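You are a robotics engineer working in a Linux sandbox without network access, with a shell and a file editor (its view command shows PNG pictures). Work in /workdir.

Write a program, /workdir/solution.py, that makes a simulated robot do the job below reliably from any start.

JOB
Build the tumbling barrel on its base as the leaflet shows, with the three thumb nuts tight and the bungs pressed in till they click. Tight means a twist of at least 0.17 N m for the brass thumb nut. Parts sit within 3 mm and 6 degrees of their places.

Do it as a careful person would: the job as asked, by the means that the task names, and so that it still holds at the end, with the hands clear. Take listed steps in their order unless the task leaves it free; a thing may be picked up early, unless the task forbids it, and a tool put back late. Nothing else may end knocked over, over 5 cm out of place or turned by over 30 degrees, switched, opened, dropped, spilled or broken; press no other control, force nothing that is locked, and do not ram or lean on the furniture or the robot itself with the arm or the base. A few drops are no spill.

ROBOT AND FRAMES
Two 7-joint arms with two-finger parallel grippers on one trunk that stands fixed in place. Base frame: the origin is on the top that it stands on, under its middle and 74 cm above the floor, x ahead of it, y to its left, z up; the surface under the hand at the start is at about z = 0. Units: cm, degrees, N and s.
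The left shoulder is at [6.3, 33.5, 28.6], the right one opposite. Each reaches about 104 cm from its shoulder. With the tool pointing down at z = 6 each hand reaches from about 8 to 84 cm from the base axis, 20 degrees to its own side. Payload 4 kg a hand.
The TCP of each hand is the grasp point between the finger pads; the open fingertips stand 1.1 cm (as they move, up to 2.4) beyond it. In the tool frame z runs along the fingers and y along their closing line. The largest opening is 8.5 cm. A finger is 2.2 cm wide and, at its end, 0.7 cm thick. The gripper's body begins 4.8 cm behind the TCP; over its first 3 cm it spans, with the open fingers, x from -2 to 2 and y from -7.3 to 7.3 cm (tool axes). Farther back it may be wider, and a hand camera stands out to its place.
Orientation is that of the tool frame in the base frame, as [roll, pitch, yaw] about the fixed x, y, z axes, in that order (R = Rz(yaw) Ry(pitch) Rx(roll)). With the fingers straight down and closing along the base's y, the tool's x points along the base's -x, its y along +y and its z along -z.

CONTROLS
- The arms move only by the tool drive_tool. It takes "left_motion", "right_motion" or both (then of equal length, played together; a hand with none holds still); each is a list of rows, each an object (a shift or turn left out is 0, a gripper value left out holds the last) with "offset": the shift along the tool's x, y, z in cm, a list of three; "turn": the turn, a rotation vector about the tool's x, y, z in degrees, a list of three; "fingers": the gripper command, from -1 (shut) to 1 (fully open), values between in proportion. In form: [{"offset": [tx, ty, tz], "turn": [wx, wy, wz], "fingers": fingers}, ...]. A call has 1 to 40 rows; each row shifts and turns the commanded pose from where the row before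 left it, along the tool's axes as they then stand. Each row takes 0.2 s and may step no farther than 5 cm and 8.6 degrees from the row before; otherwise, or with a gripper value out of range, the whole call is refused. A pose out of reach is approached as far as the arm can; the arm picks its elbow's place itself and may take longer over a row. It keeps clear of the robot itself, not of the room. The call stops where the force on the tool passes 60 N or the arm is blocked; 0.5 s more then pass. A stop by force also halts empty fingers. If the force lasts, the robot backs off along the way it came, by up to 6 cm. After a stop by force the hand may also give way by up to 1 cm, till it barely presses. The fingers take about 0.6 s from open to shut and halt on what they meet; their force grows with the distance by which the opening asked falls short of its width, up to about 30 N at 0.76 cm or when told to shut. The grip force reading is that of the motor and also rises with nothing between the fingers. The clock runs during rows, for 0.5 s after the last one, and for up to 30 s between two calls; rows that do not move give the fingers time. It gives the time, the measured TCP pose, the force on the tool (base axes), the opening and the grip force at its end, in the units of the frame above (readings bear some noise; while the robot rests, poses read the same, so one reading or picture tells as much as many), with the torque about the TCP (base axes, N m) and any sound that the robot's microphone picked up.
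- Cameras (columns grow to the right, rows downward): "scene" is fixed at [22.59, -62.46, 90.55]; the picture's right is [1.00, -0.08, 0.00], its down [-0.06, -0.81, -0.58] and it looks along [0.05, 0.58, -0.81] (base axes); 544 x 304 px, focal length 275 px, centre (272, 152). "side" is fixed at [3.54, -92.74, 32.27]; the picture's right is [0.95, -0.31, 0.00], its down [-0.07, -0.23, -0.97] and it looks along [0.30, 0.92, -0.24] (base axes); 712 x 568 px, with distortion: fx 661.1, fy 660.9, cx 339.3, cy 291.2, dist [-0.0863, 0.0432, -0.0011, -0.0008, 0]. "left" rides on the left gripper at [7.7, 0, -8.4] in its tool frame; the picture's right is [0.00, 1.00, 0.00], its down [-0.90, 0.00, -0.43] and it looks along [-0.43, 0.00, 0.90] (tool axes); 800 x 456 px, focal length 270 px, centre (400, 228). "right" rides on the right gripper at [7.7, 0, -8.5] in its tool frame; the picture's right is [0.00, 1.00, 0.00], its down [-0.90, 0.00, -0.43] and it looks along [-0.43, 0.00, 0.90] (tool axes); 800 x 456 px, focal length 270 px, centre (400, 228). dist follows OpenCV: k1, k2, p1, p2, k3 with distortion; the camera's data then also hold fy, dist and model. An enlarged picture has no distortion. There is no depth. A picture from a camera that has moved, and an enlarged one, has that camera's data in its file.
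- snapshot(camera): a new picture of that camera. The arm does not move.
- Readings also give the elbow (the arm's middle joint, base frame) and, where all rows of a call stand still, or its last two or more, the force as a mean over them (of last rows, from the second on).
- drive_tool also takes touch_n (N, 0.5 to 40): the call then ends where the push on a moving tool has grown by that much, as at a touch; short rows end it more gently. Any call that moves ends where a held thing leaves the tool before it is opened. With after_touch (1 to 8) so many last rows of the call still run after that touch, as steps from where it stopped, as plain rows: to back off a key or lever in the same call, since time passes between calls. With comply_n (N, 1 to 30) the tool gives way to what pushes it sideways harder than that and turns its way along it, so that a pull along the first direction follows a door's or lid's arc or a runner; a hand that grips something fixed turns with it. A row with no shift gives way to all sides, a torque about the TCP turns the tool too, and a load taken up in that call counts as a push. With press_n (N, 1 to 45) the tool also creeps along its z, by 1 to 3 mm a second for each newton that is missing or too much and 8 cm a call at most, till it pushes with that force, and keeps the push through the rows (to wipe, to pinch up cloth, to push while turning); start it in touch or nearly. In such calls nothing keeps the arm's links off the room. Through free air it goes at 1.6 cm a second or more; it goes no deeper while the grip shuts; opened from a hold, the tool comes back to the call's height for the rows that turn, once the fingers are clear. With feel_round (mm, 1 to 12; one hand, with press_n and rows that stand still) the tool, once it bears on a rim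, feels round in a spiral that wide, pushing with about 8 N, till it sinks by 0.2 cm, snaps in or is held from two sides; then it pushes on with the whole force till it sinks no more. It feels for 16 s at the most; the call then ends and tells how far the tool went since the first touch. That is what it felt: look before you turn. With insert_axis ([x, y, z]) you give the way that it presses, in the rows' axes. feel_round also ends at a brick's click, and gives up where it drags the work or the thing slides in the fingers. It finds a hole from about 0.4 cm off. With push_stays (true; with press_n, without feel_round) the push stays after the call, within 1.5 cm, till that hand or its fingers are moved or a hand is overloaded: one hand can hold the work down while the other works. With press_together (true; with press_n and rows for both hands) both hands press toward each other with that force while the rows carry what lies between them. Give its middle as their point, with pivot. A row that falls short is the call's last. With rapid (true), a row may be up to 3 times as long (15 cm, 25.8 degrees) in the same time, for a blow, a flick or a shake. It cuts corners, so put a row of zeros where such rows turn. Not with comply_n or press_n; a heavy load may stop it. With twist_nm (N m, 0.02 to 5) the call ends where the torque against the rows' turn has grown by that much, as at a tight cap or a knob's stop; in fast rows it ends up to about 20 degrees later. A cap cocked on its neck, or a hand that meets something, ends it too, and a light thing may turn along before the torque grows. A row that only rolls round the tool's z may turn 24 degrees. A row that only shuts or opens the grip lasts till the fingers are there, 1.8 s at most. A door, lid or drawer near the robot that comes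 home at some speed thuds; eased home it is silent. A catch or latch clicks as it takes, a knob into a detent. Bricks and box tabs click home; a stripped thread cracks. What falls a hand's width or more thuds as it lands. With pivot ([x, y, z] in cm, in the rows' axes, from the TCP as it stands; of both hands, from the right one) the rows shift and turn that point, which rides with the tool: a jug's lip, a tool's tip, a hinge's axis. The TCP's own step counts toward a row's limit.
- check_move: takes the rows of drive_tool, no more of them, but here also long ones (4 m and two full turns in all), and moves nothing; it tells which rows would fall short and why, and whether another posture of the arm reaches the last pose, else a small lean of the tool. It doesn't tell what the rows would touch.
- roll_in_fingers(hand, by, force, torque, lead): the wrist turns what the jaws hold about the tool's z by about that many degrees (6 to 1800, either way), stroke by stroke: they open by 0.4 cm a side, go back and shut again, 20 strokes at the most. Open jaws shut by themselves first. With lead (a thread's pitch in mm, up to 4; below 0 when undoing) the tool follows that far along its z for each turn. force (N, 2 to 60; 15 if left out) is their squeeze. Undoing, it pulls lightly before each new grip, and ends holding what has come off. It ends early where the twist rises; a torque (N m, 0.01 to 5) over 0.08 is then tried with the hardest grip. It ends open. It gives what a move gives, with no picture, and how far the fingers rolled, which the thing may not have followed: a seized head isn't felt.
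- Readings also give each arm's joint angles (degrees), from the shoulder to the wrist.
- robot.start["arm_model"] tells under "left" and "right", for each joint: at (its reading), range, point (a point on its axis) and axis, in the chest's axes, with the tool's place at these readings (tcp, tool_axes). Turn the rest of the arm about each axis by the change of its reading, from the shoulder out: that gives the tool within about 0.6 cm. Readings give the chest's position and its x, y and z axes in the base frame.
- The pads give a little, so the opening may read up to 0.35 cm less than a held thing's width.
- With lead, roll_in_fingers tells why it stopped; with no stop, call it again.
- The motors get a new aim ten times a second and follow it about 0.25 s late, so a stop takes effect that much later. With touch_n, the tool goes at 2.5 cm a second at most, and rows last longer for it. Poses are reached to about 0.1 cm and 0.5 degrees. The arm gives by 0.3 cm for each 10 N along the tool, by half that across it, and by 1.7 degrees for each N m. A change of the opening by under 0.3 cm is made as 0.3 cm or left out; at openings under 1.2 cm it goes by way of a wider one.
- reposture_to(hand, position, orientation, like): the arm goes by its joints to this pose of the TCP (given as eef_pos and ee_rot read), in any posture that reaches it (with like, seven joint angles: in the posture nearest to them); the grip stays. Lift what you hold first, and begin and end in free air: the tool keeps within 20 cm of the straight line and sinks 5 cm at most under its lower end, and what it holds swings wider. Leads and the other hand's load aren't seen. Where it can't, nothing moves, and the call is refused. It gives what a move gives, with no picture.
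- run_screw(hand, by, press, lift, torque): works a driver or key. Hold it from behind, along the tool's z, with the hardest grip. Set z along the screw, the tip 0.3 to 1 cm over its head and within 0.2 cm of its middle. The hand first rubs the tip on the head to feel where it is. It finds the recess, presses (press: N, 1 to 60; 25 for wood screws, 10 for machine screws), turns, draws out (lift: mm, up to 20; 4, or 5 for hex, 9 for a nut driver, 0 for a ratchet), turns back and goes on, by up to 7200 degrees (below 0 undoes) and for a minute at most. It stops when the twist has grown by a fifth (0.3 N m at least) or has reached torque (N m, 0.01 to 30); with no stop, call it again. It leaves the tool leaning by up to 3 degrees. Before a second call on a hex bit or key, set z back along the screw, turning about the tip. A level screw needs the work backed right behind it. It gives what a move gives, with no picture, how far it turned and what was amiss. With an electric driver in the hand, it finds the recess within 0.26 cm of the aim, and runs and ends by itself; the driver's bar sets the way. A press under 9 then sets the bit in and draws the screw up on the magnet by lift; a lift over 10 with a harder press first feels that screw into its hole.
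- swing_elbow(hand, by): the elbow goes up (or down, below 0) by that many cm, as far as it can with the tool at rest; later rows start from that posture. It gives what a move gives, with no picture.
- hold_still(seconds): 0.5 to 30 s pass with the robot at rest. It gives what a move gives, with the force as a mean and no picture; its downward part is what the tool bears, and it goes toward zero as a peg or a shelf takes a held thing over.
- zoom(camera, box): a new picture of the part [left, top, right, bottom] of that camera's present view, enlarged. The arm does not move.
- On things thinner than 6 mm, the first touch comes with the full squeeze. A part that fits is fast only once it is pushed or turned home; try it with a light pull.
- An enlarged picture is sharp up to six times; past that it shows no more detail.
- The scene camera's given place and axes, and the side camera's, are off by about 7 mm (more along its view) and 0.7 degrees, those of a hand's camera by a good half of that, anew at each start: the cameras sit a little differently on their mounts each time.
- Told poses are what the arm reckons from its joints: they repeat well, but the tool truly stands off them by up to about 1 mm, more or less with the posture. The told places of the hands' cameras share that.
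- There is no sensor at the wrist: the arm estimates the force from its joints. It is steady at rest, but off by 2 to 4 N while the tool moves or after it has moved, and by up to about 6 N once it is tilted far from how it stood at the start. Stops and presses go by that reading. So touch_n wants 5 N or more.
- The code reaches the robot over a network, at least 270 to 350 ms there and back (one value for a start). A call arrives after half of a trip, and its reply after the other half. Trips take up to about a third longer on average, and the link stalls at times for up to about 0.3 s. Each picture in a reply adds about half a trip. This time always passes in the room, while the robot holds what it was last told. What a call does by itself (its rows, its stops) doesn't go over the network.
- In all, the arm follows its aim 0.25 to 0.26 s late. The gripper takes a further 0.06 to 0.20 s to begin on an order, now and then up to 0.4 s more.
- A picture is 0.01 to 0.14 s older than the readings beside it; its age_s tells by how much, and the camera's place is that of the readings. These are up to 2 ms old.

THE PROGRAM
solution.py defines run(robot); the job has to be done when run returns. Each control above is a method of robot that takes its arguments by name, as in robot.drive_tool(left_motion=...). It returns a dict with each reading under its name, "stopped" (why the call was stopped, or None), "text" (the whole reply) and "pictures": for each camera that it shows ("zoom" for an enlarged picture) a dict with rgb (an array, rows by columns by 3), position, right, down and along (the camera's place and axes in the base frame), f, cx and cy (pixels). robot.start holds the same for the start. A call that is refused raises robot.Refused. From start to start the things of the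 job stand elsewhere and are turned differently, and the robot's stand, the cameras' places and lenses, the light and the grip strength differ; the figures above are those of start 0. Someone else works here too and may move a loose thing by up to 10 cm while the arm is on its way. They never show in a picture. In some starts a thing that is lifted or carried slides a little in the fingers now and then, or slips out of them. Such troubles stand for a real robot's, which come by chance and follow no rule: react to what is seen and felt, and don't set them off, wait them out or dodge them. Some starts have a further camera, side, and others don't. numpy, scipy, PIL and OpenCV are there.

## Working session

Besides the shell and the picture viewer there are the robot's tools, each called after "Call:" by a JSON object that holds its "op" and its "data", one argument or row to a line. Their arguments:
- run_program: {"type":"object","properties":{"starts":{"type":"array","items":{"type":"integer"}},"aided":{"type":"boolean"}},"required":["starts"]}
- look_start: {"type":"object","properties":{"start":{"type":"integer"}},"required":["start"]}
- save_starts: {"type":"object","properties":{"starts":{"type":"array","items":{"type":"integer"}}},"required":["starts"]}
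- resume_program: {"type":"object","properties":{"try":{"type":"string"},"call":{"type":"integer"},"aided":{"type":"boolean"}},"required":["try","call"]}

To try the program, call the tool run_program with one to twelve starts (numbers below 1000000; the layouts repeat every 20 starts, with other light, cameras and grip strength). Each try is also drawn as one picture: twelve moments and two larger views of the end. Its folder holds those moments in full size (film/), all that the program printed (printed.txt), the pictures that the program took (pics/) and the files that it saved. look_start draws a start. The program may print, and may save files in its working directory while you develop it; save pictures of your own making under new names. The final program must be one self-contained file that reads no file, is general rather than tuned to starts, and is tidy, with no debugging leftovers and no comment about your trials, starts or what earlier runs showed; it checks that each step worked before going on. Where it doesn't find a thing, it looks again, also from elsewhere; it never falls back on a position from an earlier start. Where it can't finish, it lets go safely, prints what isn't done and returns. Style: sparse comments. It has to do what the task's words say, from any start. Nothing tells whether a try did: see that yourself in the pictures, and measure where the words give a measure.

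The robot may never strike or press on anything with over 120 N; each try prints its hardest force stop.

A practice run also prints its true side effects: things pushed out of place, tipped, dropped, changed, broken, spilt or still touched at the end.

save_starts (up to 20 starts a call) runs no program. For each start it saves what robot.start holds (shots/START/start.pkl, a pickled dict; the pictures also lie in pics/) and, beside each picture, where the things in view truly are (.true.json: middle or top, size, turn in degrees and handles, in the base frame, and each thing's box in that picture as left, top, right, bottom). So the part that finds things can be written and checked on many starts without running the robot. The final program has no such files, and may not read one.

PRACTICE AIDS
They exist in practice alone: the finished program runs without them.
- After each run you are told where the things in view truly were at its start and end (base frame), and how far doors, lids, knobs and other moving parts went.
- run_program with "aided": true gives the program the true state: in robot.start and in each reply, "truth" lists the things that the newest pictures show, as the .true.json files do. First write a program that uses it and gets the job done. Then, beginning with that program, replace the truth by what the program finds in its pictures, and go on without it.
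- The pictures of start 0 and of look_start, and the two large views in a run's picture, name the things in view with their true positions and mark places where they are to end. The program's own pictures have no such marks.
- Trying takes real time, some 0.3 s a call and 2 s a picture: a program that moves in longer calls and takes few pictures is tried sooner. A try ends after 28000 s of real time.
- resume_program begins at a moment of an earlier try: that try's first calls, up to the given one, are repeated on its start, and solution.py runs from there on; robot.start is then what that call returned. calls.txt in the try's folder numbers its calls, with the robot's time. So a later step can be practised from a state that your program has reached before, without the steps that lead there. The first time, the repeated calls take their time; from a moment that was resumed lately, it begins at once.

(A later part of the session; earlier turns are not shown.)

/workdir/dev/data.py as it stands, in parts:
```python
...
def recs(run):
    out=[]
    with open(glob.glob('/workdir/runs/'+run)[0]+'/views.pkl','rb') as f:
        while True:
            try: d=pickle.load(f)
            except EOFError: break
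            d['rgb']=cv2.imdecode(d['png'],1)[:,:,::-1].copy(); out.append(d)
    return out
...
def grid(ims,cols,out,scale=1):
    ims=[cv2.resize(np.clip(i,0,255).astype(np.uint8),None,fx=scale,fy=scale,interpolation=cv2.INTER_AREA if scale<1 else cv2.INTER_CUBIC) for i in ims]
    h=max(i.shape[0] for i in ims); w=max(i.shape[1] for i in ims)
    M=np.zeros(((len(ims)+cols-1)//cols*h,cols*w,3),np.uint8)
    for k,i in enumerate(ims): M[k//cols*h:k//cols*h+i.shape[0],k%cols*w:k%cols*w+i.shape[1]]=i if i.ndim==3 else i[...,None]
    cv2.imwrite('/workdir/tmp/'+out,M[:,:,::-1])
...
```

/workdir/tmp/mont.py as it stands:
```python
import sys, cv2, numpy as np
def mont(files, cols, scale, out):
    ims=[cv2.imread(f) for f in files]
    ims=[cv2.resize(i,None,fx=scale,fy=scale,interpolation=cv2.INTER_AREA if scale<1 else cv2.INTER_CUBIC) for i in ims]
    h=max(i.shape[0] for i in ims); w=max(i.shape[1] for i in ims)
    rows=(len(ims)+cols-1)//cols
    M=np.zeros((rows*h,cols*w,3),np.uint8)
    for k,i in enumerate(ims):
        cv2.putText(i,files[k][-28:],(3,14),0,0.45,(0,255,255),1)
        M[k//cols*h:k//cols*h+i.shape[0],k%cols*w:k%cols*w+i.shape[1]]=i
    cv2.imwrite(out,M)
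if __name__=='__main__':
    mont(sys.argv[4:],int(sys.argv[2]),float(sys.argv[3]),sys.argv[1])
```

```bash
cd /workdir && cat dev/dbg.py dev/data.py dev/x1.py dev/x2.py dev/x4.py
```

```text
import pickle as _pk, time as _time
np.set_printoptions(suppress=True, precision=2, linewidth=200)
_REC = []
_TRUTH = [None]
def _wrap(robot):
    for name in ('drive_tool', 'reposture_to', 'roll_in_fingers', 'snapshot', 'zoom', 'hold_still'):
        def make(f, name):
            def g(**kw):
                r = f(**kw)
                _CALLS[0] += 1
                if 'truth' in r: _TRUTH[0] = r['truth']
                if 'clock' in r and name not in ('snapshot', 'zoom'):
                    h = kw.get('hand') or ('left' if 'left_motion' in kw else 'right')
                    extra = [l[:150] for l in r['text'].split('\n') if not l.startswith(('left_', 'right_', 'chest', 'clock', 'left joints', 'right joints', 'truth', 'head pan'))]
                    opts = {k: v for k, v in kw.items() if k not in ('left_motion', 'right_motion', 'hand', 'position', 'orientation', 'like')}
                    _log('  #%d %.0f %s %s' % (_CALLS[0], r['clock'], h[0], name[:5]), len(kw.get(h + '_motion', [])), opts or '', np.array(r[h + '_eef_pos']), np.array(r[h + '_ee_rot']), 'F', np.array(r[h + '_ft_force']), 'op', r[h + '_opening'], 'q', np.round(r[h + '_joint angles']).astype(int), extra or '')
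                return r
            return g
        setattr(robot, name, make(getattr(robot, name), name))
_CALLS = [0]
def _log(*a):
    with open('log.txt', 'a') as f: print(*a, file=f)
_TAG = ['']
_vi = View.__init__
def _vinit(self, arm, picture):
    _vi(self, arm, picture)
    d = {k: v for k, v in picture.items() if k != 'rgb'}
    d.update(png=cv2.imencode('.png', np.asarray(picture['rgb'])[:, :, ::-1])[1], hand=arm.name, opening=arm.opening, tag=_TAG[0], truth=_TRUTH[0], call=_CALLS[0], error=arm.error, T=arm.T)
    self.call = _CALLS[0]
    with open('views.pkl', 'ab') as f: _pk.dump(d, f)
View.__init__ = _vinit
import pickle,glob,sys,numpy as np,cv2
sys.path.insert(0,'/workdir')
np.set_printoptions(suppress=True,precision=2,linewidth=200)
def recs(run):
    out=[]
    with open(glob.glob('/workdir/runs/'+run)[0]+'/views.pkl','rb') as f:
        while True:
            try: d=pickle.load(f)
            except EOFError: break
            d['rgb']=cv2.imdecode(d['png'],1)[:,:,::-1].copy(); out.append(d)
    return out
def module(*names):
    import types
    src=''.join(open(f).read() for f in sorted(glob.glob('/workdir/dev/src/*.py')))
    open('/workdir/tmp/_mod.py','w').write(src)
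    m=types.ModuleType('m'); exec(compile(src,'/workdir/tmp/_mod.py','exec'),m.__dict__); return m
class Rb: pass
def arms(S,n=0):
    r=Rb(); r.start=pickle.load(open(f'/workdir/shots/{n%20}/start.pkl','rb'))
    return {h:S.Arm(r,h) for h in ('left','right')}
def view(S,A,d):
    a=A[d['hand']]; a.opening=d['opening']; v=S.View(a,d); v.rec=d; return v
def grid(ims,cols,out,scale=1):
    ims=[cv2.resize(np.clip(i,0,255).astype(np.uint8),None,fx=scale,fy=scale,interpolation=cv2.INTER_AREA if scale<1 else cv2.INTER_CUBIC) for i in ims]
    h=max(i.shape[0] for i in ims); w=max(i.shape[1] for i in ims)
    M=np.zeros(((len(ims)+cols-1)//cols*h,cols*w,3),np.uint8)
    for k,i in enumerate(ims): M[k//cols*h:k//cols*h+i.shape[0],k%cols*w:k%cols*w+i.shape[1]]=i if i.ndim==3 else i[...,None]
    cv2.imwrite('/workdir/tmp/'+out,M[:,:,::-1])
LAY={0:(0,0),1:(5,-30),2:(0,-65),3:(0,-10),4:(0,-25),5:(5,0),6:(5,-10),7:(5,-20),8:(0,-10),9:(0,-25),10:(5,-5),11:(5,0),12:(5,-10),13:(5,10),14:(5,-20),15:(5,-10),16:(-5,-10),17:(5,-10),18:(0,-25),19:(5,-10)}
def trueB(n): return np.array([31.5+LAY[n%20][0],LAY[n%20][1],0.])
def draw(v,things,others=(),col=(0,255,0),im=None):
    im=np.clip(v.rgb,0,255).astype(np.uint8).copy() if im is None else im
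    for t in things:
        p,d=v.outline(t,[o for o in others if o is not t])
        for x,y in v.project(p@t.T[:3,:3].T+t.T[:3,3]): cv2.circle(im,(int(x*16),int(y*16)),20,col,-1,cv2.LINE_AA,4)
    return im

LAY={0:(0,0),1:(5,-30),2:(0,-65),3:(0,-10),4:(0,-25),5:(5,0),6:(5,-10),7:(5,-20),8:(0,-10),9:(0,-25),10:(5,-5),11:(5,0),12:(5,-10),13:(5,10),14:(5,-20),15:(5,-10),16:(-5,-10),17:(5,-10),18:(0,-25),19:(5,-10)}
def run(robot):
    _wrap(robot)
    L,R=Arm(robot,'left'),Arm(robot,'right')
    tr=robot.start['truth']
    things=tr['things'] if isinstance(tr,dict) and 'things' in tr else tr
    st=[t for t in things if t['name']=='wooden stave']
    B=np.array(min(t['centre'] for t in st))*[1,1,0]+[10,-18,0]
    _log('B',B)
    L.travel(L.home,32)
    if L.twisted(): L.reposture(L.home)
    for az in (35,0,-40):
        T=shift(*(R.shoulder+40*unit(az)+13*UP))@down(az/2,8)
        R.travel(T,32,opening=0.0)
        if R.twisted(): R.reposture(T)
        _TAG[0]='survey'; R.picture()
    for a in (R,L):
        az=heading(B-a.shoulder); n=0
        for e,z,p in ((90,22,0),(0,15,-5),(-90,22,0),(-45,17,10)):
            for back in range(0,30,5):
                T=shift(*(B+z*UP-back*unit(az)))@down(az+e,p)
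                if a.strain(T)<3: break
            else: continue
            a.travel(T,20,opening=8.5)
            _TAG[0]='base'; a.picture(B+1.5*UP,9)
        for y in (22,30):
            P=B+[0,y,0]; az=heading(P-a.shoulder)
            T=shift(*(P+26*UP))@down(az+(60 if y==22 else -60),0)
            if a.strain(T)<3:
                a.travel(T,20); _TAG[0]='rack'; a.picture(B+[0,26,10],14)
        a.travel(a.home,25)
        _log('elbow',a.reply[a.name+'_elbow']); a.read(robot.swing_elbow(hand=a.name,by=15)); _log(a.q,a.reply['text'][-200:])

def things_of(t):
    return t
class Job:
    def __init__(self, robot):
        self.robot = robot
        self.arms = [Arm(robot, 'right'), Arm(robot, 'left')]
        self.active = None

    def cost(self, arm, T, opening, lift, skip):
        strain = max(arm.strain(T), arm.strain(raised(T, lift)))
        if strain == np.inf:
            return strain
        points = apply(T, hand_points(opening))
        clear = min(thing.distance(points) for thing in self.things if thing is not skip)
        return strain + 2 * max(0, 1.2 - clear) if clear > 0.05 else np.inf

    def plan(self, part, goals):
        kind, best = part.kind, (np.inf,)
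        for pitch in (0, 10, -10, 20, -20, 30, -30):
            for arm in self.arms:
                start = abs(pitch) / 5 + (arm is not self.active) * 3.5
                for yaw in kind.yaws if start < best[0] else ():
                    G = kind.grasp(yaw, pitch)
                    lift = G[2, 3] + 15.8
                    pick = min(((self.cost(arm, part.T @ rz(a) @ G, kind.width + 1.5, lift, part), a) for a in kind.turns))
                    if start + pick[0] < best[0]:
                        place = min((self.cost(arm, goal @ rz(a) @ G, kind.width + 0.5, lift, part), i, a) for a in kind.turns for i, goal in enumerate(goals))
                        best = min(best, (start + pick[0] + place[0], arm, G, pick[1], place[1], place[2], pitch), key=lambda b: b[0])
        return best

    def use(self, arm):
        for other in self.arms:
            if other is not arm and not other.arrived(other.home, 3):
                other.travel(other.home, 26)
                if other.twisted(): other.reposture(other.home)
        self.active = arm

def truth_log(tag, arm, part, H):
    exp = apply(arm.T @ H, [0, 0, part.kind.height / 2])
    c = min((t for t in _TRUTH[0] if part.kind.name in t['name']), key=lambda t: norm(np.array(t['centre']) - exp))
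    d = arm.T[:3, :3].T @ (np.array(c['centre']) - exp)
    _log('TRUTH', tag, part.kind.name, 'off', d, 'tilt', c['tilt'], 'yaw', c['yaw'], c['centre'], 'BAD' if norm(d) > .3 or c['tilt'] > 1 else '')
    return norm(d) > .3 or c['tilt'] > 1

def setup(job, B, things):
    job.base = Thing(BASE, shift(*B)); job.rack = Thing(RACK, shift(*B) @ shift(0, 18))
    job.parts = [Thing(k, job.rack.T @ T) for k, T in STOCK]
    job.things = [job.base, job.rack, Thing(LEAFLET, job.base.T @ shift(16.3) @ rx(90))] + [Thing(COLUMN, raised(shift(*a.shoulder), 0)) for a in job.arms] + job.parts

def run(robot):
    _wrap(robot)
    job = Job(robot)
    things = robot.start['truth']
    B = np.array(min(t['centre'] for t in things if t['name'] == 'wooden stave')) * [1, 1, 0] + [10, -18, 0]
    setup(job, B, things)
    for kind, goals in STEPS[:5]:
        goals = [job.base.T @ g for g in goals]
        while goals:
            part = next(p for p in job.parts if p.kind is kind); job.parts.remove(part)
            cost, arm, G, a0, i, a1, pitch = job.plan(part, goals[:1])
            goal = goals.pop(i) @ rz(a1); H = inverse(G)
            _log('---', kind.name, arm.name, 'cost %.1f' % cost, a0, a1, pitch)
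            job.use(arm)
            P = part.T @ rz(a0) @ G; lift = G[2, 3] + 15.8
            arm.travel(raised(P, 20), opening=kind.width + 1.5)
            if arm.twisted(): arm.reposture(raised(P, 20))
            _TAG[0] = 'before ' + kind.name; arm.picture(apply(part.T, [0, 0, kind.height]), 5)
            arm.go(shift(z=3) @ P); arm.drive([P], step=1.5)
            arm.grip(0)
            mid = lambda: apply(arm.T @ H, [0, 0, kind.height - 1.5])
            _TAG[0] = 'gripped ' + kind.name; arm.picture(mid(), 5); truth_log('gripped', arm, part, H)
            ok = arm.drive([shift(z=3) @ P], step=1) and arm.go(raised(P, lift))
            _TAG[0] = 'lifted ' + kind.name; arm.picture(mid(), 5); bad = truth_log('lifted', arm, part, H)
            Q = goal @ G; out = shift(*(0.3 * goal[:3, 1])) if kind is STAVE else np.eye(4)
            if ok:
                ok = arm.travel(raised(out @ Q, lift), lift)
                _TAG[0] = 'carried ' + kind.name; arm.picture(mid(), 5); bad = truth_log('carried', arm, part, H)
            if not ok or bad:
                robot.hold_still(seconds=2); arm.picture(); truth_log('after', arm, part, H)
                _log('ALL', [(t['name'][-5:], t['centre'], t['tilt']) for t in _TRUTH[0]])
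                print('trouble', kind.name, ok, bad, arm.opening)
                if arm.opening < 0.2:
                    goals.append(goal @ rz(-a1)); goals.pop(); job.things.remove(part); continue
                _TAG[0] = 'slid ' + kind.name; arm.picture(mid(), 8)
                exp = apply(arm.T @ H, [0, 0, part.kind.height / 2])
                c = min((t for t in _TRUTH[0] if part.kind.name in t['name']), key=lambda t: norm(np.array(t['centre']) - exp))
                Q = shift(*(exp - c['centre'])) @ Q
            if kind is not TUBE:
                arm.drive([out @ shift(z=1.8) @ Q], step=2); arm.go(shift(z=1.8) @ Q)
                _TAG[0] = 'mouth ' + kind.name; arm.picture(mid(), 5); truth_log('mouth', arm, part, H)
            else:
                arm.go(shift(z=12) @ Q)
            arm.drive([shift(z=-0.15) @ Q], step=.2 if kind is not TUBE else .4, touch_n=16)
            short = arm.T[2, 3] - Q[2, 3]
            _log('SHORT %.2f' % short, kind.name)
            if short > .3: print('short', kind.name, round(short, 2))
            arm.grip(kind.width + 0.6)
            arm.go(raised(arm.aim, 20), step=3)
            part.T = goal
            _TAG[0] = 'placed ' + kind.name; arm.picture(apply(goal, [0, 0, kind.height]), 7)
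    _log('ALL', [(t['name'][-5:], t['centre'], t['tilt']) for t in _TRUTH[0]])
    _log('START', [(t['name'][-5:], t['centre'], t['tilt']) for t in things])

def things_of(t):
    return t
class Job:
    def __init__(self, robot):
        self.robot = robot
        self.arms = [Arm(robot, 'right'), Arm(robot, 'left')]
        self.active = None

    def cost(self, arm, T, opening, lift, skip):
        strain = max(arm.strain(T), arm.strain(raised(T, lift)))
        if strain == np.inf:
            return strain
        points = apply(T, hand_points(opening))
        clear = min(thing.distance(points) for thing in self.things if thing is not skip)
        return strain + 2 * max(0, 1.2 - clear) if clear > 0.05 else np.inf

    def plan(self, part, goals):
        kind, best = part.kind, (np.inf,)
        for pitch in (0, 10, -10, 20, -20, 30, -30):
            for arm in self.arms:
                start = abs(pitch) / 5 + (arm is not self.active) * 3.5
                for yaw in kind.yaws if start < best[0] else ():
                    G = kind.grasp(yaw, pitch)
                    lift = G[2, 3] + 15.8
                    pick = min(((self.cost(arm, part.T @ rz(a) @ G, kind.width + 1.5, lift, part), a) for a in kind.turns))
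                    if start + pick[0] < best[0]:
                        place = min((self.cost(arm, goal @ rz(a) @ G, kind.width + 0.5, lift, part), i, a) for a in kind.turns for i, goal in enumerate(goals))
                        best = min(best, (start + pick[0] + place[0], arm, G, pick[1], place[1], place[2], pitch), key=lambda b: b[0])
        return best

    def use(self, arm):
        for other in self.arms:
            if other is not arm and not other.arrived(other.home, 3):
                other.travel(other.home, 26)
                if other.twisted(): other.reposture(other.home)
        self.active = arm

def truth_log(tag, arm, part, H):
    exp = apply(arm.T @ H, [0, 0, part.kind.height / 2])
    c = min((t for t in _TRUTH[0] if part.kind.name in t['name']), key=lambda t: norm(np.array(t['centre']) - exp))
    d = arm.T[:3, :3].T @ (np.array(c['centre']) - exp)
    _log('TRUTH', tag, part.kind.name, 'off', d, 'tilt', c['tilt'], 'yaw', c['yaw'], c['centre'], 'BAD' if norm(d) > .3 or c['tilt'] > 1 else '')
    return norm(d) > .3 or c['tilt'] > 1

def setup(job, B, things):
    job.base = Thing(BASE, shift(*B)); job.rack = Thing(RACK, shift(*B) @ shift(0, 18))
    job.parts = [Thing(k, job.rack.T @ T) for k, T in STOCK]
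    job.things = [job.base, job.rack, Thing(LEAFLET, job.base.T @ shift(16.3) @ rx(90))] + [Thing(COLUMN, raised(shift(*a.shoulder), 0)) for a in job.arms] + job.parts


def side(robot, point, size, name):
    p = robot.start['pictures']['side']
    d = point - np.array(p['position']); z = d @ p['along']
    c = np.array([p['cx'], p['cy']]) + p['f'] * np.array([d @ p['right'], d @ p['down']]) / z
    h = max(p['f'] * size / z, 48) * np.array([1.25, 1])
    r = robot.zoom(camera='side', box=np.r_[c - h, c + h].tolist())['pictures']['zoom']
    cv2.imwrite('my_' + name + '.png', np.asarray(r['rgb'])[:, :, ::-1]); print(name, 'px/cm %.1f' % (r['f'] / z))

def run(robot):
    _wrap(robot)
    job = Job(robot); job.arms = job.arms[:1]
    things = robot.start['truth']
    B = np.array(min(t['centre'] for t in things if t['name'] == 'wooden stave')) * [1, 1, 0] + [10, -18, 0]
    setup(job, B, things)
    arm = job.arms[0]; L = Arm(robot, 'left'); L.travel(L.home, 30)
    parts = [next(p for p in job.parts if p.kind is k) for k in (AXLE, VANE, STAVE, TUBE)]
    for k, n in ((NUT, 'nut'), (BUNG, 'bung'), (PLATE, 'plate')):
        t = next(t for t in things if n in t['name']); parts.append(Thing(k, shift(*t['centre'][:2]) @ rz(t['yaw'])))
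    for j, part in enumerate(parts):
        kind = part.kind
        cost, arm, G, a0, i, a1, pitch = job.plan(part, [shift(30, -55, 20)])
        H = inverse(G); P = part.T @ rz(a0) @ G; lift = G[2, 3] + 15.8
        arm.travel(raised(P, 20), opening=kind.width + 1.5)
        arm.go(shift(z=6) @ P); arm.drive([P], step=1.5); arm.grip(0)
        arm.drive([shift(z=3) @ P], step=1); arm.go(raised(P, lift))
        for yaw in (-20, -110):
            Q = shift(30, -55, 25 + G[2, 3]) @ down(yaw)
            arm.travel(Q, 30)
            side(robot, apply(Q @ H, [0, 0, 1]), 3.5 if kind is not PLATE else 9, kind.name + str(yaw))
            _TAG[0] = kind.name; arm.picture(apply(Q @ H, [0, 0, kind.height - 1.5]), 5 if kind is not PLATE else 9)
        if kind is PLATE:
            Q = shift(30, -55, 30) @ down(-110, 50)
            arm.travel(Q, 30); side(robot, apply(Q @ H, [0, 0, 1]), 9, 'under')
        Q = shift(44 + 5 * (j % 3), -58 - 8 * (j // 3), 0.05 + G[2, 3]) @ down(-30)
        if kind is PLATE: Q = P
        arm.travel(raised(Q, lift), lift); arm.go(shift(z=1) @ Q); arm.drive([shift(z=-.3) @ Q], step=.2, touch_n=6)
        arm.grip(kind.width + 1.5); arm.go(raised(Q, 22))
        _TAG[0] = 'stood ' + kind.name; arm.picture(apply(Q @ H, [0, 0, kind.height]), 4 if kind is not PLATE else 10)
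```

View /workdir/start0/pics/000_scene.png

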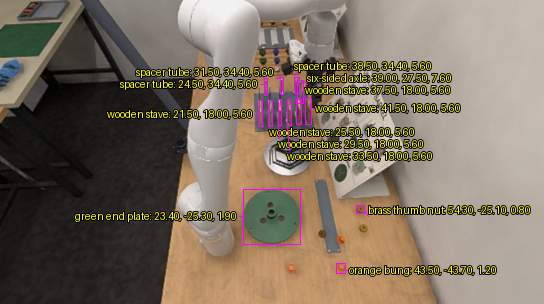

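View /workdir/start0/pics/000_right.png

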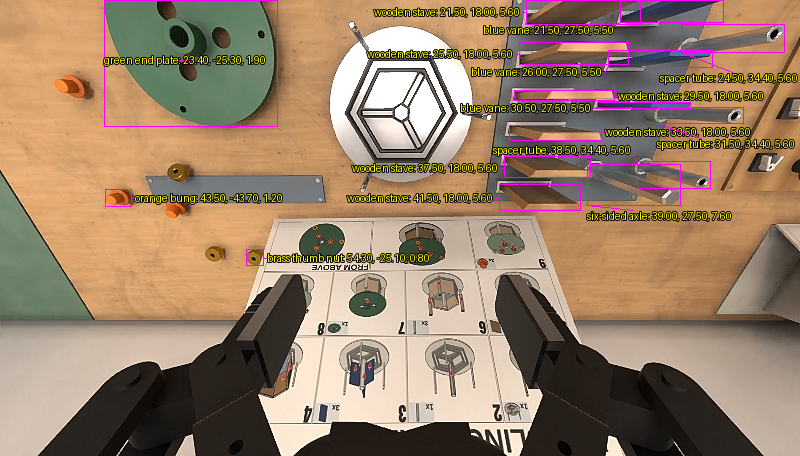

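```bash
cd /workdir && cat dev/t1.py dev/t2.py dev/t3.py dev/t4.py; ls runs | tr '\n' ' '; ls runs/019_start0; ls tmp | tr '\n' ' '
```

```text
import sys,time; sys.path.insert(0,'/workdir/dev')
from data import *
S=module()
bt=S.BASE.edges[abs(S.BASE.edges[:,2]-2.2)<.01][::2].copy(); bt[:,2]=1.8
bt=np.r_[bt,np.array(S.hole(9.7,1.8))[::2]]
rt=np.concatenate([np.c_[S.apply(T,e[:,:3]),e[:,3:6]@T[:3,:3].T] for k,T in S.STOCK[1:] for e in [k.edges[k.edges[:,2]>k.height-.01][::2 if k is not S.TUBE else 3]]])
print(len(bt),len(rt))
for n in range(20,40):
    R=recs('01[45]_start%d'%n); A=arms(S,n); V=[view(S,A,r) for r in R if r['tag']=='survey']
    t=time.time()
    B,s=S.sweep(bt,V,np.array([5,-100.]),(140,320),range(0,120,4)); t1=time.time()-t
    K,s2=S.sweep(rt,V,np.array([5,-100.]),(140,320),range(0,360,3))
    print(n,B[:3,3]-trueB(n),round(S.heading(B[:,0])),'%.2f'%s,K[:3,3]-trueB(n),round(S.heading(K[:,0])),'%.2f'%s2,'%.1f %.1f'%(t1,time.time()-t))
import sys,time; sys.path.insert(0,'/workdir/dev')
from data import *
S=module()
for n in range(20,40):
    R=recs('01[45]_start%d'%n); A=arms(S,n)
    for h in ('right','left'):
        V=[view(S,A,r) for r in R if r['tag']=='base' and r['hand']==h]
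        if len(V)<3: continue
        t=time.time(); B=S.Thing(S.BASE,S.shift(*trueB(n))@S.shift(.5,-.7)@S.rz(3))
        sh,res=S.calibrate(A[h],V,B,[])
        out=[n,h[0],np.array(sh),'%.2f'%res,B.T[:2,3]-trueB(n)[:2],'%.2f'%S.heading(B.T[:,0]),A[h].error[:3,3],S.rotation(A[h].error),'%.1fs'%(time.time()-t)]
        d=[]
        for v in V:
            T,s=S.fit(B,[v],(.3,.3,.02,.05,.05,1)); d.append(S.norm(T[:2,3]-B.T[:2,3]))
        print(*out,np.array(d))
import sys,time; sys.path.insert(0,'/workdir/dev')
from data import *
S=module()
KIND={k.name:k for k in (S.AXLE,S.VANE,S.STAVE,S.TUBE)}
def truths(r):
    out=[]
    for t in r['truth']:
        k=KIND.get(t['name'].split()[-1])
        if k and t['tilt']<8: out.append(S.Thing(k,S.shift(*t['centre'])@S.rz(t['yaw'])@S.shift(z=-k.height/2)))
    return out
ims=[]
for run in sys.argv[1:]:
    n=int(run[-2:]); R=recs(run); A=arms(S,n)
    B=S.Thing(S.BASE,S.shift(*trueB(n))); K=S.Thing(S.RACK,B.T@S.shift(0,18))
    for h in A:
        V=[view(S,A,r) for r in R if r['hand']==h and r['tag'] in('placed axle','placed vane','placed stave','carried axle')][:6]
        if len(V)>2:
            b=S.Thing(S.BASE,B.T); sh,res=S.calibrate(A[h],V,b,[]); print(run,h,np.array(sh),'%.2f'%res,b.T[:2,3]-B.T[:2,3],'%.2f'%S.heading(b.T[:,0]),A[h].error[:3,3])
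    for i,r in enumerate(R):
        tag,name=r['tag'].split()
        if tag not in('before','lifted','mouth','carried') or np.allclose(A[r['hand']].error,np.eye(4)): continue
        if tag=='carried' and name!='tube': continue
        v=view(S,A,r); k=KIND[name]; ts=truths(r)
        part=min((t for t in ts if t.kind is k),key=lambda t:S.norm(t.at(1)-v.tool[:3,3]))
        others=[t for t in ts if t is not part]+[B,K]
        t0=time.time()
        if tag=='before':
            g=S.Thing(k,S.shift(.15,-.15)@part.T); T,s=S.fit(g,[v],(.4,.4,.03,1.5,1.5,1.5),others)
            top=S.apply(T,[0,0,k.height])-part.at(1)
            print(i,r['tag'],'%.2f'%s,'top',top,'foot',T[:3,3]-part.T[:3,3]) if s<.6 or S.norm(top)>.2 else None
        else:
            yaw=0 if k is not S.STAVE or part.T[:3,0]@v.tool[:3,0]>0 else 180
            g=S.Thing(k,v.tool@S.inverse(k.grasp(yaw,0)))
            T,s=S.fit(S.Thing(k,S.shift(z=-.9)@g.T),[v],(.35,.1,1.3,.5,2.5,.5),others,v.tool@S.shift(z=1))
            off=v.tool[:3,:3].T@(S.apply(T,[0,0,k.height/2])-part.at()); loc=S.inverse(v.tool)@T
            print(i,r['tag'],'%.2f'%s,'err',off,'foot in tool',loc[:3,3],'pitch %.1f roll %.1f'%(np.degrees(loc[0,2]),np.degrees(loc[1,2])),'%.1fs'%(time.time()-t0))
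        ims.append(draw(v,[S.Thing(k,T)],others)[:,200:600])
pickle.dump(ims,open('/workdir/tmp/ims.pkl','wb'))
import sys,time; sys.path.insert(0,'/workdir/dev')
from data import *
S=module()
crops=[]
for n in range(20,40):
    R=recs('01[45]_start%d'%n); A=arms(S,n); V=[view(S,A,r) for r in R if r['tag']=='survey']
    tr=pickle.load(open(f'/workdir/shots/{n%20}/start.pkl','rb'))
    T=[t for r in R for t in r['truth'] if t['name'].split()[-1] in('nut','bung','plate')]
    out=[]
    tab=[]
    for v in V:
        g=trueB(n)+np.array([[x,y,0] for x in range(-14,15,2) for y in range(-50,-12,2)]); g=g[v.shows(g)]
        if len(g): p=v.project(g).astype(int); tab+=list(v.rgb[p[:,1],p[:,0]])
    tab=np.median(tab,0)
    for name in ('nut','bung','plate'):
        c=np.array(next(t['centre'] for t in T if name in t['name']))+([5.5,2,0] if name=='plate' else 0)
        v=min((v for v in V if v.shows(c[None])[0]),key=lambda v:S.norm(c-v.camera[:3,3]),default=None)
        if v is None: out.append('none'); continue
        x,y=v.project(c).astype(int); crop=cv2.getRectSubPix(v.rgb,(40,40),(float(x),float(y))); crops.append(crop)
        px=crop[14:26,14:26].reshape(-1,3); l=np.log(px+10)-np.log(tab+10); k=np.argsort(l[:,2]-l[:,0] if name!='plate' else l[:,0]-l[:,1])[:30]
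        l=np.median(l[k],0); out.append('%s r-g %.2f g-b %.2f g %.2f'%(name,l[0]-l[1],l[1]-l[2],l[1]))
    print(n,tab,*out,sep=' | ')
grid(crops,12,'a.png',3)
002_start0 003_start0 004_start0 005_start14 006_start0 007_start0 008_start14 009_start14 010_start14 011_start14 012_start14 013_start14 014_start20 014_start21 014_start22 014_start23 014_start24 014_start25 014_start26 014_start27 014_start28 014_start29 014_start30 014_start31 015_start32 015_start33 015_start34 015_start35 015_start36 015_start37 015_start38 015_start39 016_start40 016_start41 016_start42 016_start43 016_start44 016_start45 016_start46 016_start47 016_start48 016_start49 016_start50 016_start51 017_start43 017_start48 017_start50 017_start52 017_start53 017_start54 017_start55 017_start56 018_start43 018_start48 018_start52 018_start53 019_start0 calls.txt
film
film.png
log.txt
my_axle-110.png
my_axle-20.png
my_bung-110.png
my_bung-20.png
my_nut-110.png
my_nut-20.png
my_stave-110.png
my_stave-20.png
my_tube-110.png
my_tube-20.png
my_vane-110.png
my_vane-20.png
pics
printed.txt
solution.py
views.pkl
_mod.py a.png dl0.npy ims.pkl l.png m1.png m2.png m3.png mont.py o.png o2.png off0.npy rod210.png rod330.png rod90.png v1.py 
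```

```bash
cd /workdir && python3 tmp/mont.py tmp/a.png 3 0.6 runs/019_start0/my_nut-110.png runs/019_start0/my_bung-110.png runs/019_start0/my_axle-110.png runs/019_start0/my_stave-110.png runs/019_start0/my_tube-110.png runs/019_start0/my_vane-20.png; cat runs/019_start0/printed.txt | head -30; python3 - <<'E'
import sys; sys.path.insert(0,'/workdir/dev')
from data import *
R=recs('019_start0')
for i,r in enumerate(R): print(i,r['tag'],r['rgb'].shape,r['opening'],r['f'])
grid([r['rgb'] for r in R if 'nut' in r['tag'] or 'bung' in r['tag']],3,'m1.png',.6)
E
ls runs | grep -v '01[4-8]'; ls runs/013_start14 runs/012_start14 runs/011_start14| head -80
```

```text
axle-20 px/cm 79.4
axle-110 px/cm 79.1
vane-20 px/cm 79.0
vane-110 px/cm 79.0
stave-20 px/cm 79.0
stave-110 px/cm 79.0
tube-20 px/cm 79.6
tube-110 px/cm 79.1
nut-20 px/cm 79.0
nut-110 px/cm 79.1
bung-20 px/cm 79.0
bung-110 px/cm 79.0
Traceback (most recent call last):
  File "solution.py", line 725, in run
    side(robot, apply(Q @ H, [0, 0, 1]), 3.5 if kind is not PLATE else 9, kind.name + str(yaw))
    ~~~~^^^^^^^^^^^^^^^^^^^^^^^^^^^^^^^^^^^^^^^^^^^^^^^^^^^^^^^^^^^^^^^^^^^^^^^^^^^^^^^^^^^^^^^
  File "solution.py", line 702, in side
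    r = robot.zoom(camera='side', box=np.r_[c - h, c + h].tolist())['pictures']['zoom']
        ~~~~~~~~~~^^^^^^^^^^^^^^^^^^^^^^^^^^^^^^^^^^^^^^^^^^^^^^^^^
  File "solution.py", line 623, in g
    r = f(**kw)
0 axle (456, 800, 3) 1.6 433.6
1 axle (456, 800, 3) 1.6 432.7
2 stood axle (456, 800, 3) 3.12 1020.1
3 vane (456, 800, 3) 0.0 1048.3
4 vane (456, 800, 3) 0.0 505.2
5 stood vane (456, 800, 3) 2.0 1246.3
6 stave (456, 800, 3) 0.0 629.7
7 stave (456, 800, 3) 0.0 598.2
8 stood stave (456, 800, 3) 2.27 1235.7
9 tube (456, 800, 3) 1.36 468.0
10 tube (456, 800, 3) 1.36 470.2
11 stood tube (456, 800, 3) 2.89 1235.7
12 nut (456, 800, 3) 0.48 619.7
13 nut (456, 800, 3) 0.48 619.4
14 stood nut (456, 800, 3) 4.0 1622.7
15 bung (456, 800, 3) 1.56 609.9
16 bung (456, 800, 3) 1.56 608.8
17 stood bung (456, 800, 3) 3.12 1621.9
002_start0
003_start0
004_start0
005_start14
006_start0
007_start0
008_start14
009_start14
010_start14
011_start14
012_start14
013_start14
019_start0
runs/011_start14:
calls.txt
film
film.png
pics
printed.txt
recs.pkl
solution.py

runs/012_start14:
calls.txt
film
film.png
pics
printed.txt
recs.pkl
solution.py

runs/013_start14:
calls.txt
film
film.png
pics
printed.txt
recs.pkl
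solution.py
```

View /workdir/tmp/a.png

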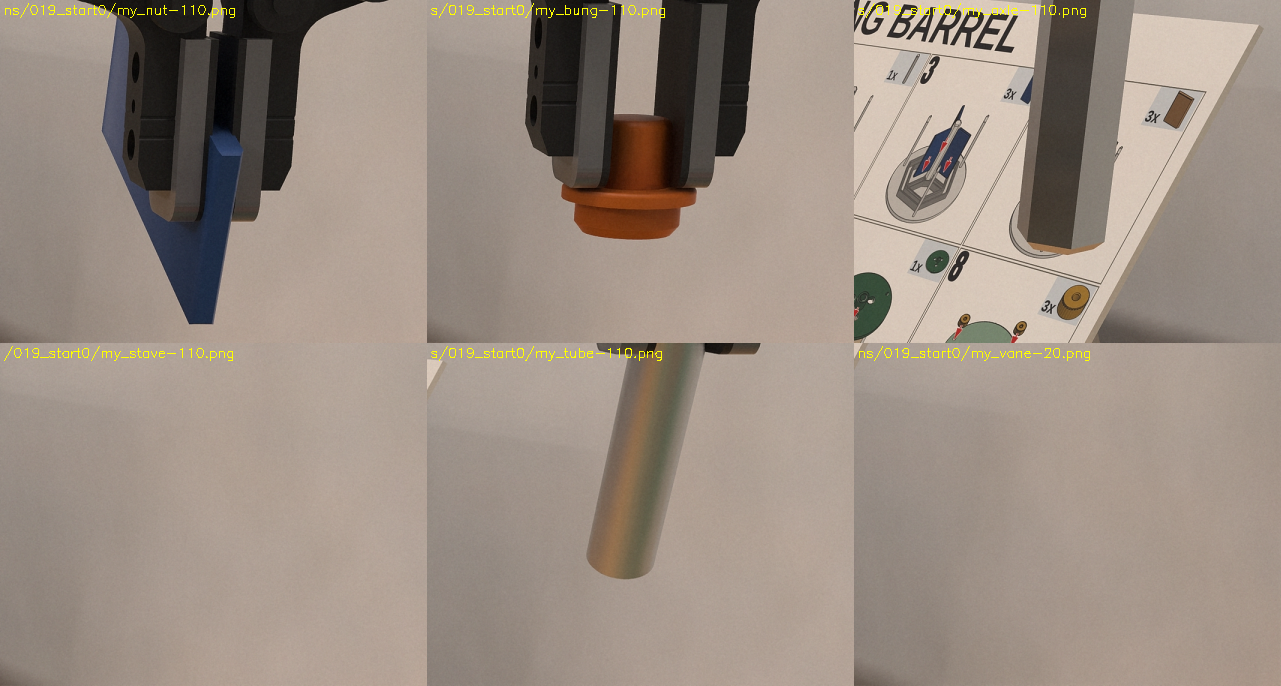

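View /workdir/tmp/m1.png

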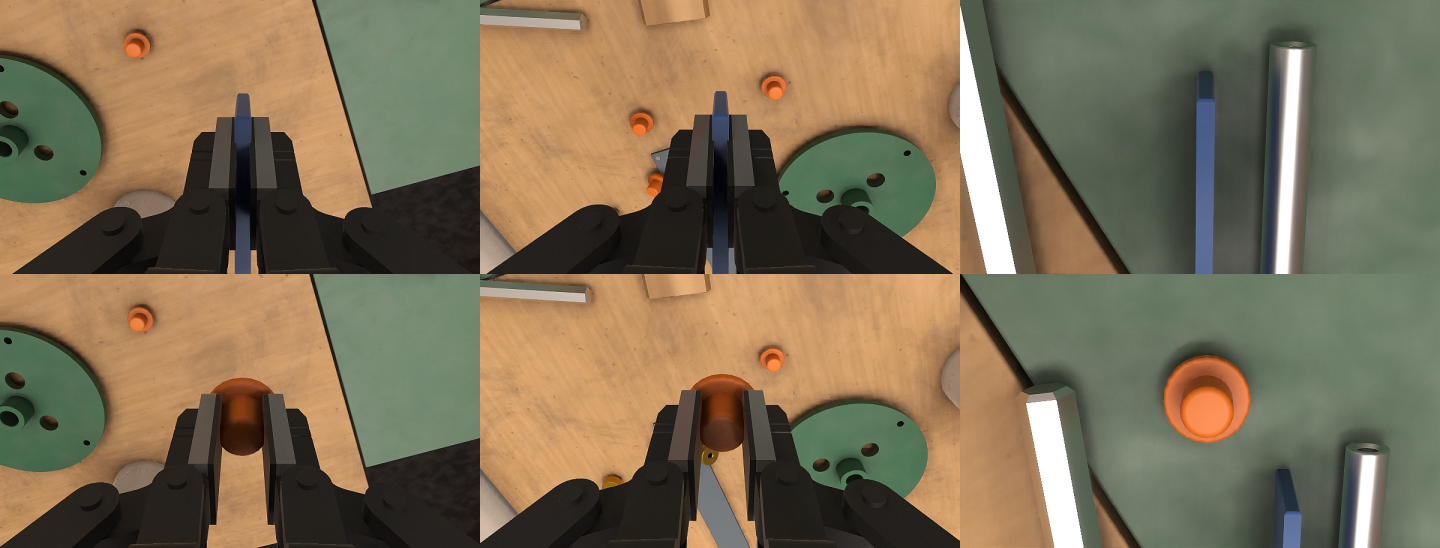

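```bash
cd /workdir && cat runs/01[4-9]*/log.txt | grep -o "\['.*" | sed 's/[0-9.-]\+/N/g' | sort | uniq -c | sort -rn | cut -c1-330 | head -30; grep -h -i -B1 -A3 "roll\|snap" runs/01[0-3]*/printed.txt | cut -c1-420 | head -50
```

```text
     86 ['stops so far: N, the hardest at N N']
      8 ['right hand out of reach, approached as far as the arm can: row N (row N: the arm would meet the other arm; short by N cm and N degrees)']
      5 ['stopped in row N (right hand): the held thing left the tool; the commanded pose is now the measured one']
      4 ['heard: thud', 'stopped in row N (right hand): the held thing left the tool; the commanded pose is now the measured one']
      2 ['stops so far: N, the hardest at N N', 'stopped in row N (right hand): the force on the tool passed its limit at N N (the readings are from after the stop); the commanded pose is now the me']
      2 ['stops so far: N, the hardest at N N', "stopped in row N (right hand): the force on the tool changed by as much as was asked; the commanded pose now lies on the row's line, as far along as t"]
      1 ['stops so far: N, the hardest at N N', "stopped in row N (right hand): the force on the tool changed by as much as was asked; the commanded pose now lies on the row's line, as far along as "]
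      1 ['stops so far: N, the hardest at N N', "stopped in row N (left hand): the force on the tool changed by as much as was asked; the commanded pose now lies on the row's line, as far along as th"]
      1 ['heard: thud', 'stopped in row N (left hand): the held thing left the tool; the commanded pose is now the measured one']
      1 ['heard: thud', "stopped in row N (right hand): the force on the tool changed by as much as was asked; the commanded pose now lies on the row's line, as far along as t"]
 556.3 r go[ 43.86 -24.25  14.3 ] [ 43.88 -24.24  14.85] [-179.8   -0.1  -30.2] F [ 0.8 -0.9  1.2] T [-0.04, 0.34, -0.05] op 2.48 36.2 q [  4  23 -11 111   6  46 -49] stopped in row 13 (right hand): the force on the tool changed by as much as was asked; the commanded pose now lies on the row's line, as far along as the tool got ["stopped in row 13 (right hand): the force on the tool changed by as much as was asked; t
 608.5 r roll [ 43.81 -24.25  14.65] [179.5  -0.2 150. ] F [ 1.2  0.8 -0.4] T [-0.05, 0.26, -0.11] op 3.74 0.1 q [  61   40   75  113  -45   63 -176]  ['fingers rolled: 720.0', 'strokes: 5']
clock: 608.5
left_eef_pos: [26.57, 57.49, 34.58]
left_ee_rot: [179.9, 0.1, 139.7]
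--
chest axes: [[1.0, 0.0, 0.0], [0.0, 1.0, 0.0], [0.0, 0.0, 1.0]]
fingers rolled: 720.0
strokes: 5
 682.5 r roll [ 43.88 -24.26  14.3 ] [-179.9    0.1  149.5] F [0.2 0.1 1.7] T [-0.01, 0.18, -0.02] op 3.71 0.1 q [  61   42   76  113  -46   64 -176]  ['fingers rolled: 900.0', 'strokes: 6']
clock: 682.5
left_eef_pos: [26.57, 57.49, 34.58]
left_ee_rot: [179.9, 0.1, 139.7]
--
chest axes: [[1.0, 0.0, 0.0], [0.0, 1.0, 0.0], [0.0, 0.0, 1.0]]
fingers rolled: 900.0
strokes: 6
--
 701.4 r go[ 43.86 -24.25  14.45] [ 43.78 -24.22  14.48] [-179.8   -0.1  110.2] F [0.5 0.1 2.4] T [-0.21, 0.29, 0.11] op 3.71 0.0 q [ 13  23   0 111   0  46  97]  
 746.3 r roll [ 43.84 -24.24  14.37] [179.9  -0.3 -41.1] F [ 1.   0.9 -0.2] T [-0.27, 0.33, -0.15] op 3.74 0.0 q [ 32  24  26 112 -14  47 -40] the twist at the wrist rose to the torque asked for ['fingers rolled: 554.0', 'strokes: 5', 'stopped: the twist at the wrist rose to the torque asked for']
['fingers rolled: 554.0', 'strokes: 5', 'stopped: the twist at the wrist rose to the torque asked for'] the twist at the wrist rose to the torque asked for {'stopped': 'the twist at the wrist rose to the torque asked for', 'clock': 746.3, 'fingers rolled': 554.0, 'strokes': 5}
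 749.1 r go[ 43.84 -24.24  22.  ] [ 43.79 -24.27  22.07] [-180.    -0.3  -41.1] F [ 1.3 -0.4 -0.1] T [-0.21, 0.39, -0.08] op 3.74 0.1 q [ 35  17  28 105  -9  60 -45]  
 753.4 r jump[ 11. -13.   0. 135.   0.  58.  19.] [ 22.61 -29.81  21.95] [-179.9    0.1   29.8] F [0.7 1.1 0.3] T [-0.15, 0.23, 0.03] op 3.74 0.1 q [ 12 -13   1 135   0  58  19]  
 755.8 r go[ 22.6 -29.8  10. ] [ 22.62 -29.8   14.76] [179.8   0.2  30.3] F [-0.3  0.1 -0.1] T [-0.16, 0.12, 0.04] op 3.46 0.1 q [-10  -3 -19 145  -1  38  22]  ['right hand out of reach, approached as far as the arm can: row 2 (row 2: joint 4 at its end (1 is at the shoulder); short by 0.8 cm and 0.0 degrees)']
--
["right joints allow a turn about the tool's z of: [200.0, -300.0]"] None {'stopped': None, 'clock': 781.2, "right joints allow a turn about the tool's z of": [200.0, -300.0]}
 783.6 r press 20 [ 39.64 -21.81  14.52] [-180.     0.2  -30.1] F [-7.  -0.9 21.5] T [-0.28, 0.18, -0.01] op 1.55 35.8 q [ 35  20  22 118 -11  44 -37]  ['heard: snap']
["right joints allow a turn about the tool's z of: [200.0, -300.0]", 'heard: snap'] None {'stopped': None, 'clock': 783.6, "right joints allow a turn about the tool's z of": [200.0, -300.0], 'heard': 'snap'}
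 786.0 r press 25 [ 39.67 -21.82  14.44] [-180.     0.2  -30.1] F [-7.  -1.2 23.9] T [-0.24, 0.3, -0.05] op 1.55 36.0 q [ 35  20  22 118 -11  44 -37]  
["right joints allow a turn about the tool's z of: [200.0, -300.0]"] None {'stopped': None, 'clock': 786.0, "right joints allow a turn about the tool's z of": [200.0, -300.0]}
 788.5 r press 30 [ 39.67 -21.82  14.33] [-180.     0.2  -30.1] F [-7.9 -1.4 29. ] T [-0.29, 0.36, -0.11] op 1.55 35.8 q [ 35  20  22 118 -11  44 -36]  
```

```bash
cd /workdir && python3 - <<'E'
import sys; sys.path.insert(0,'/workdir/dev')
from data import *
ims=[]
for n in (22,25,33,36):
    R=recs('01[45]_start%d'%n); ims+=[r['rgb'] for r in R if r['tag']=='survey']
grid(ims,3,'m1.png',.66)
E
```

```text
(no output)
```

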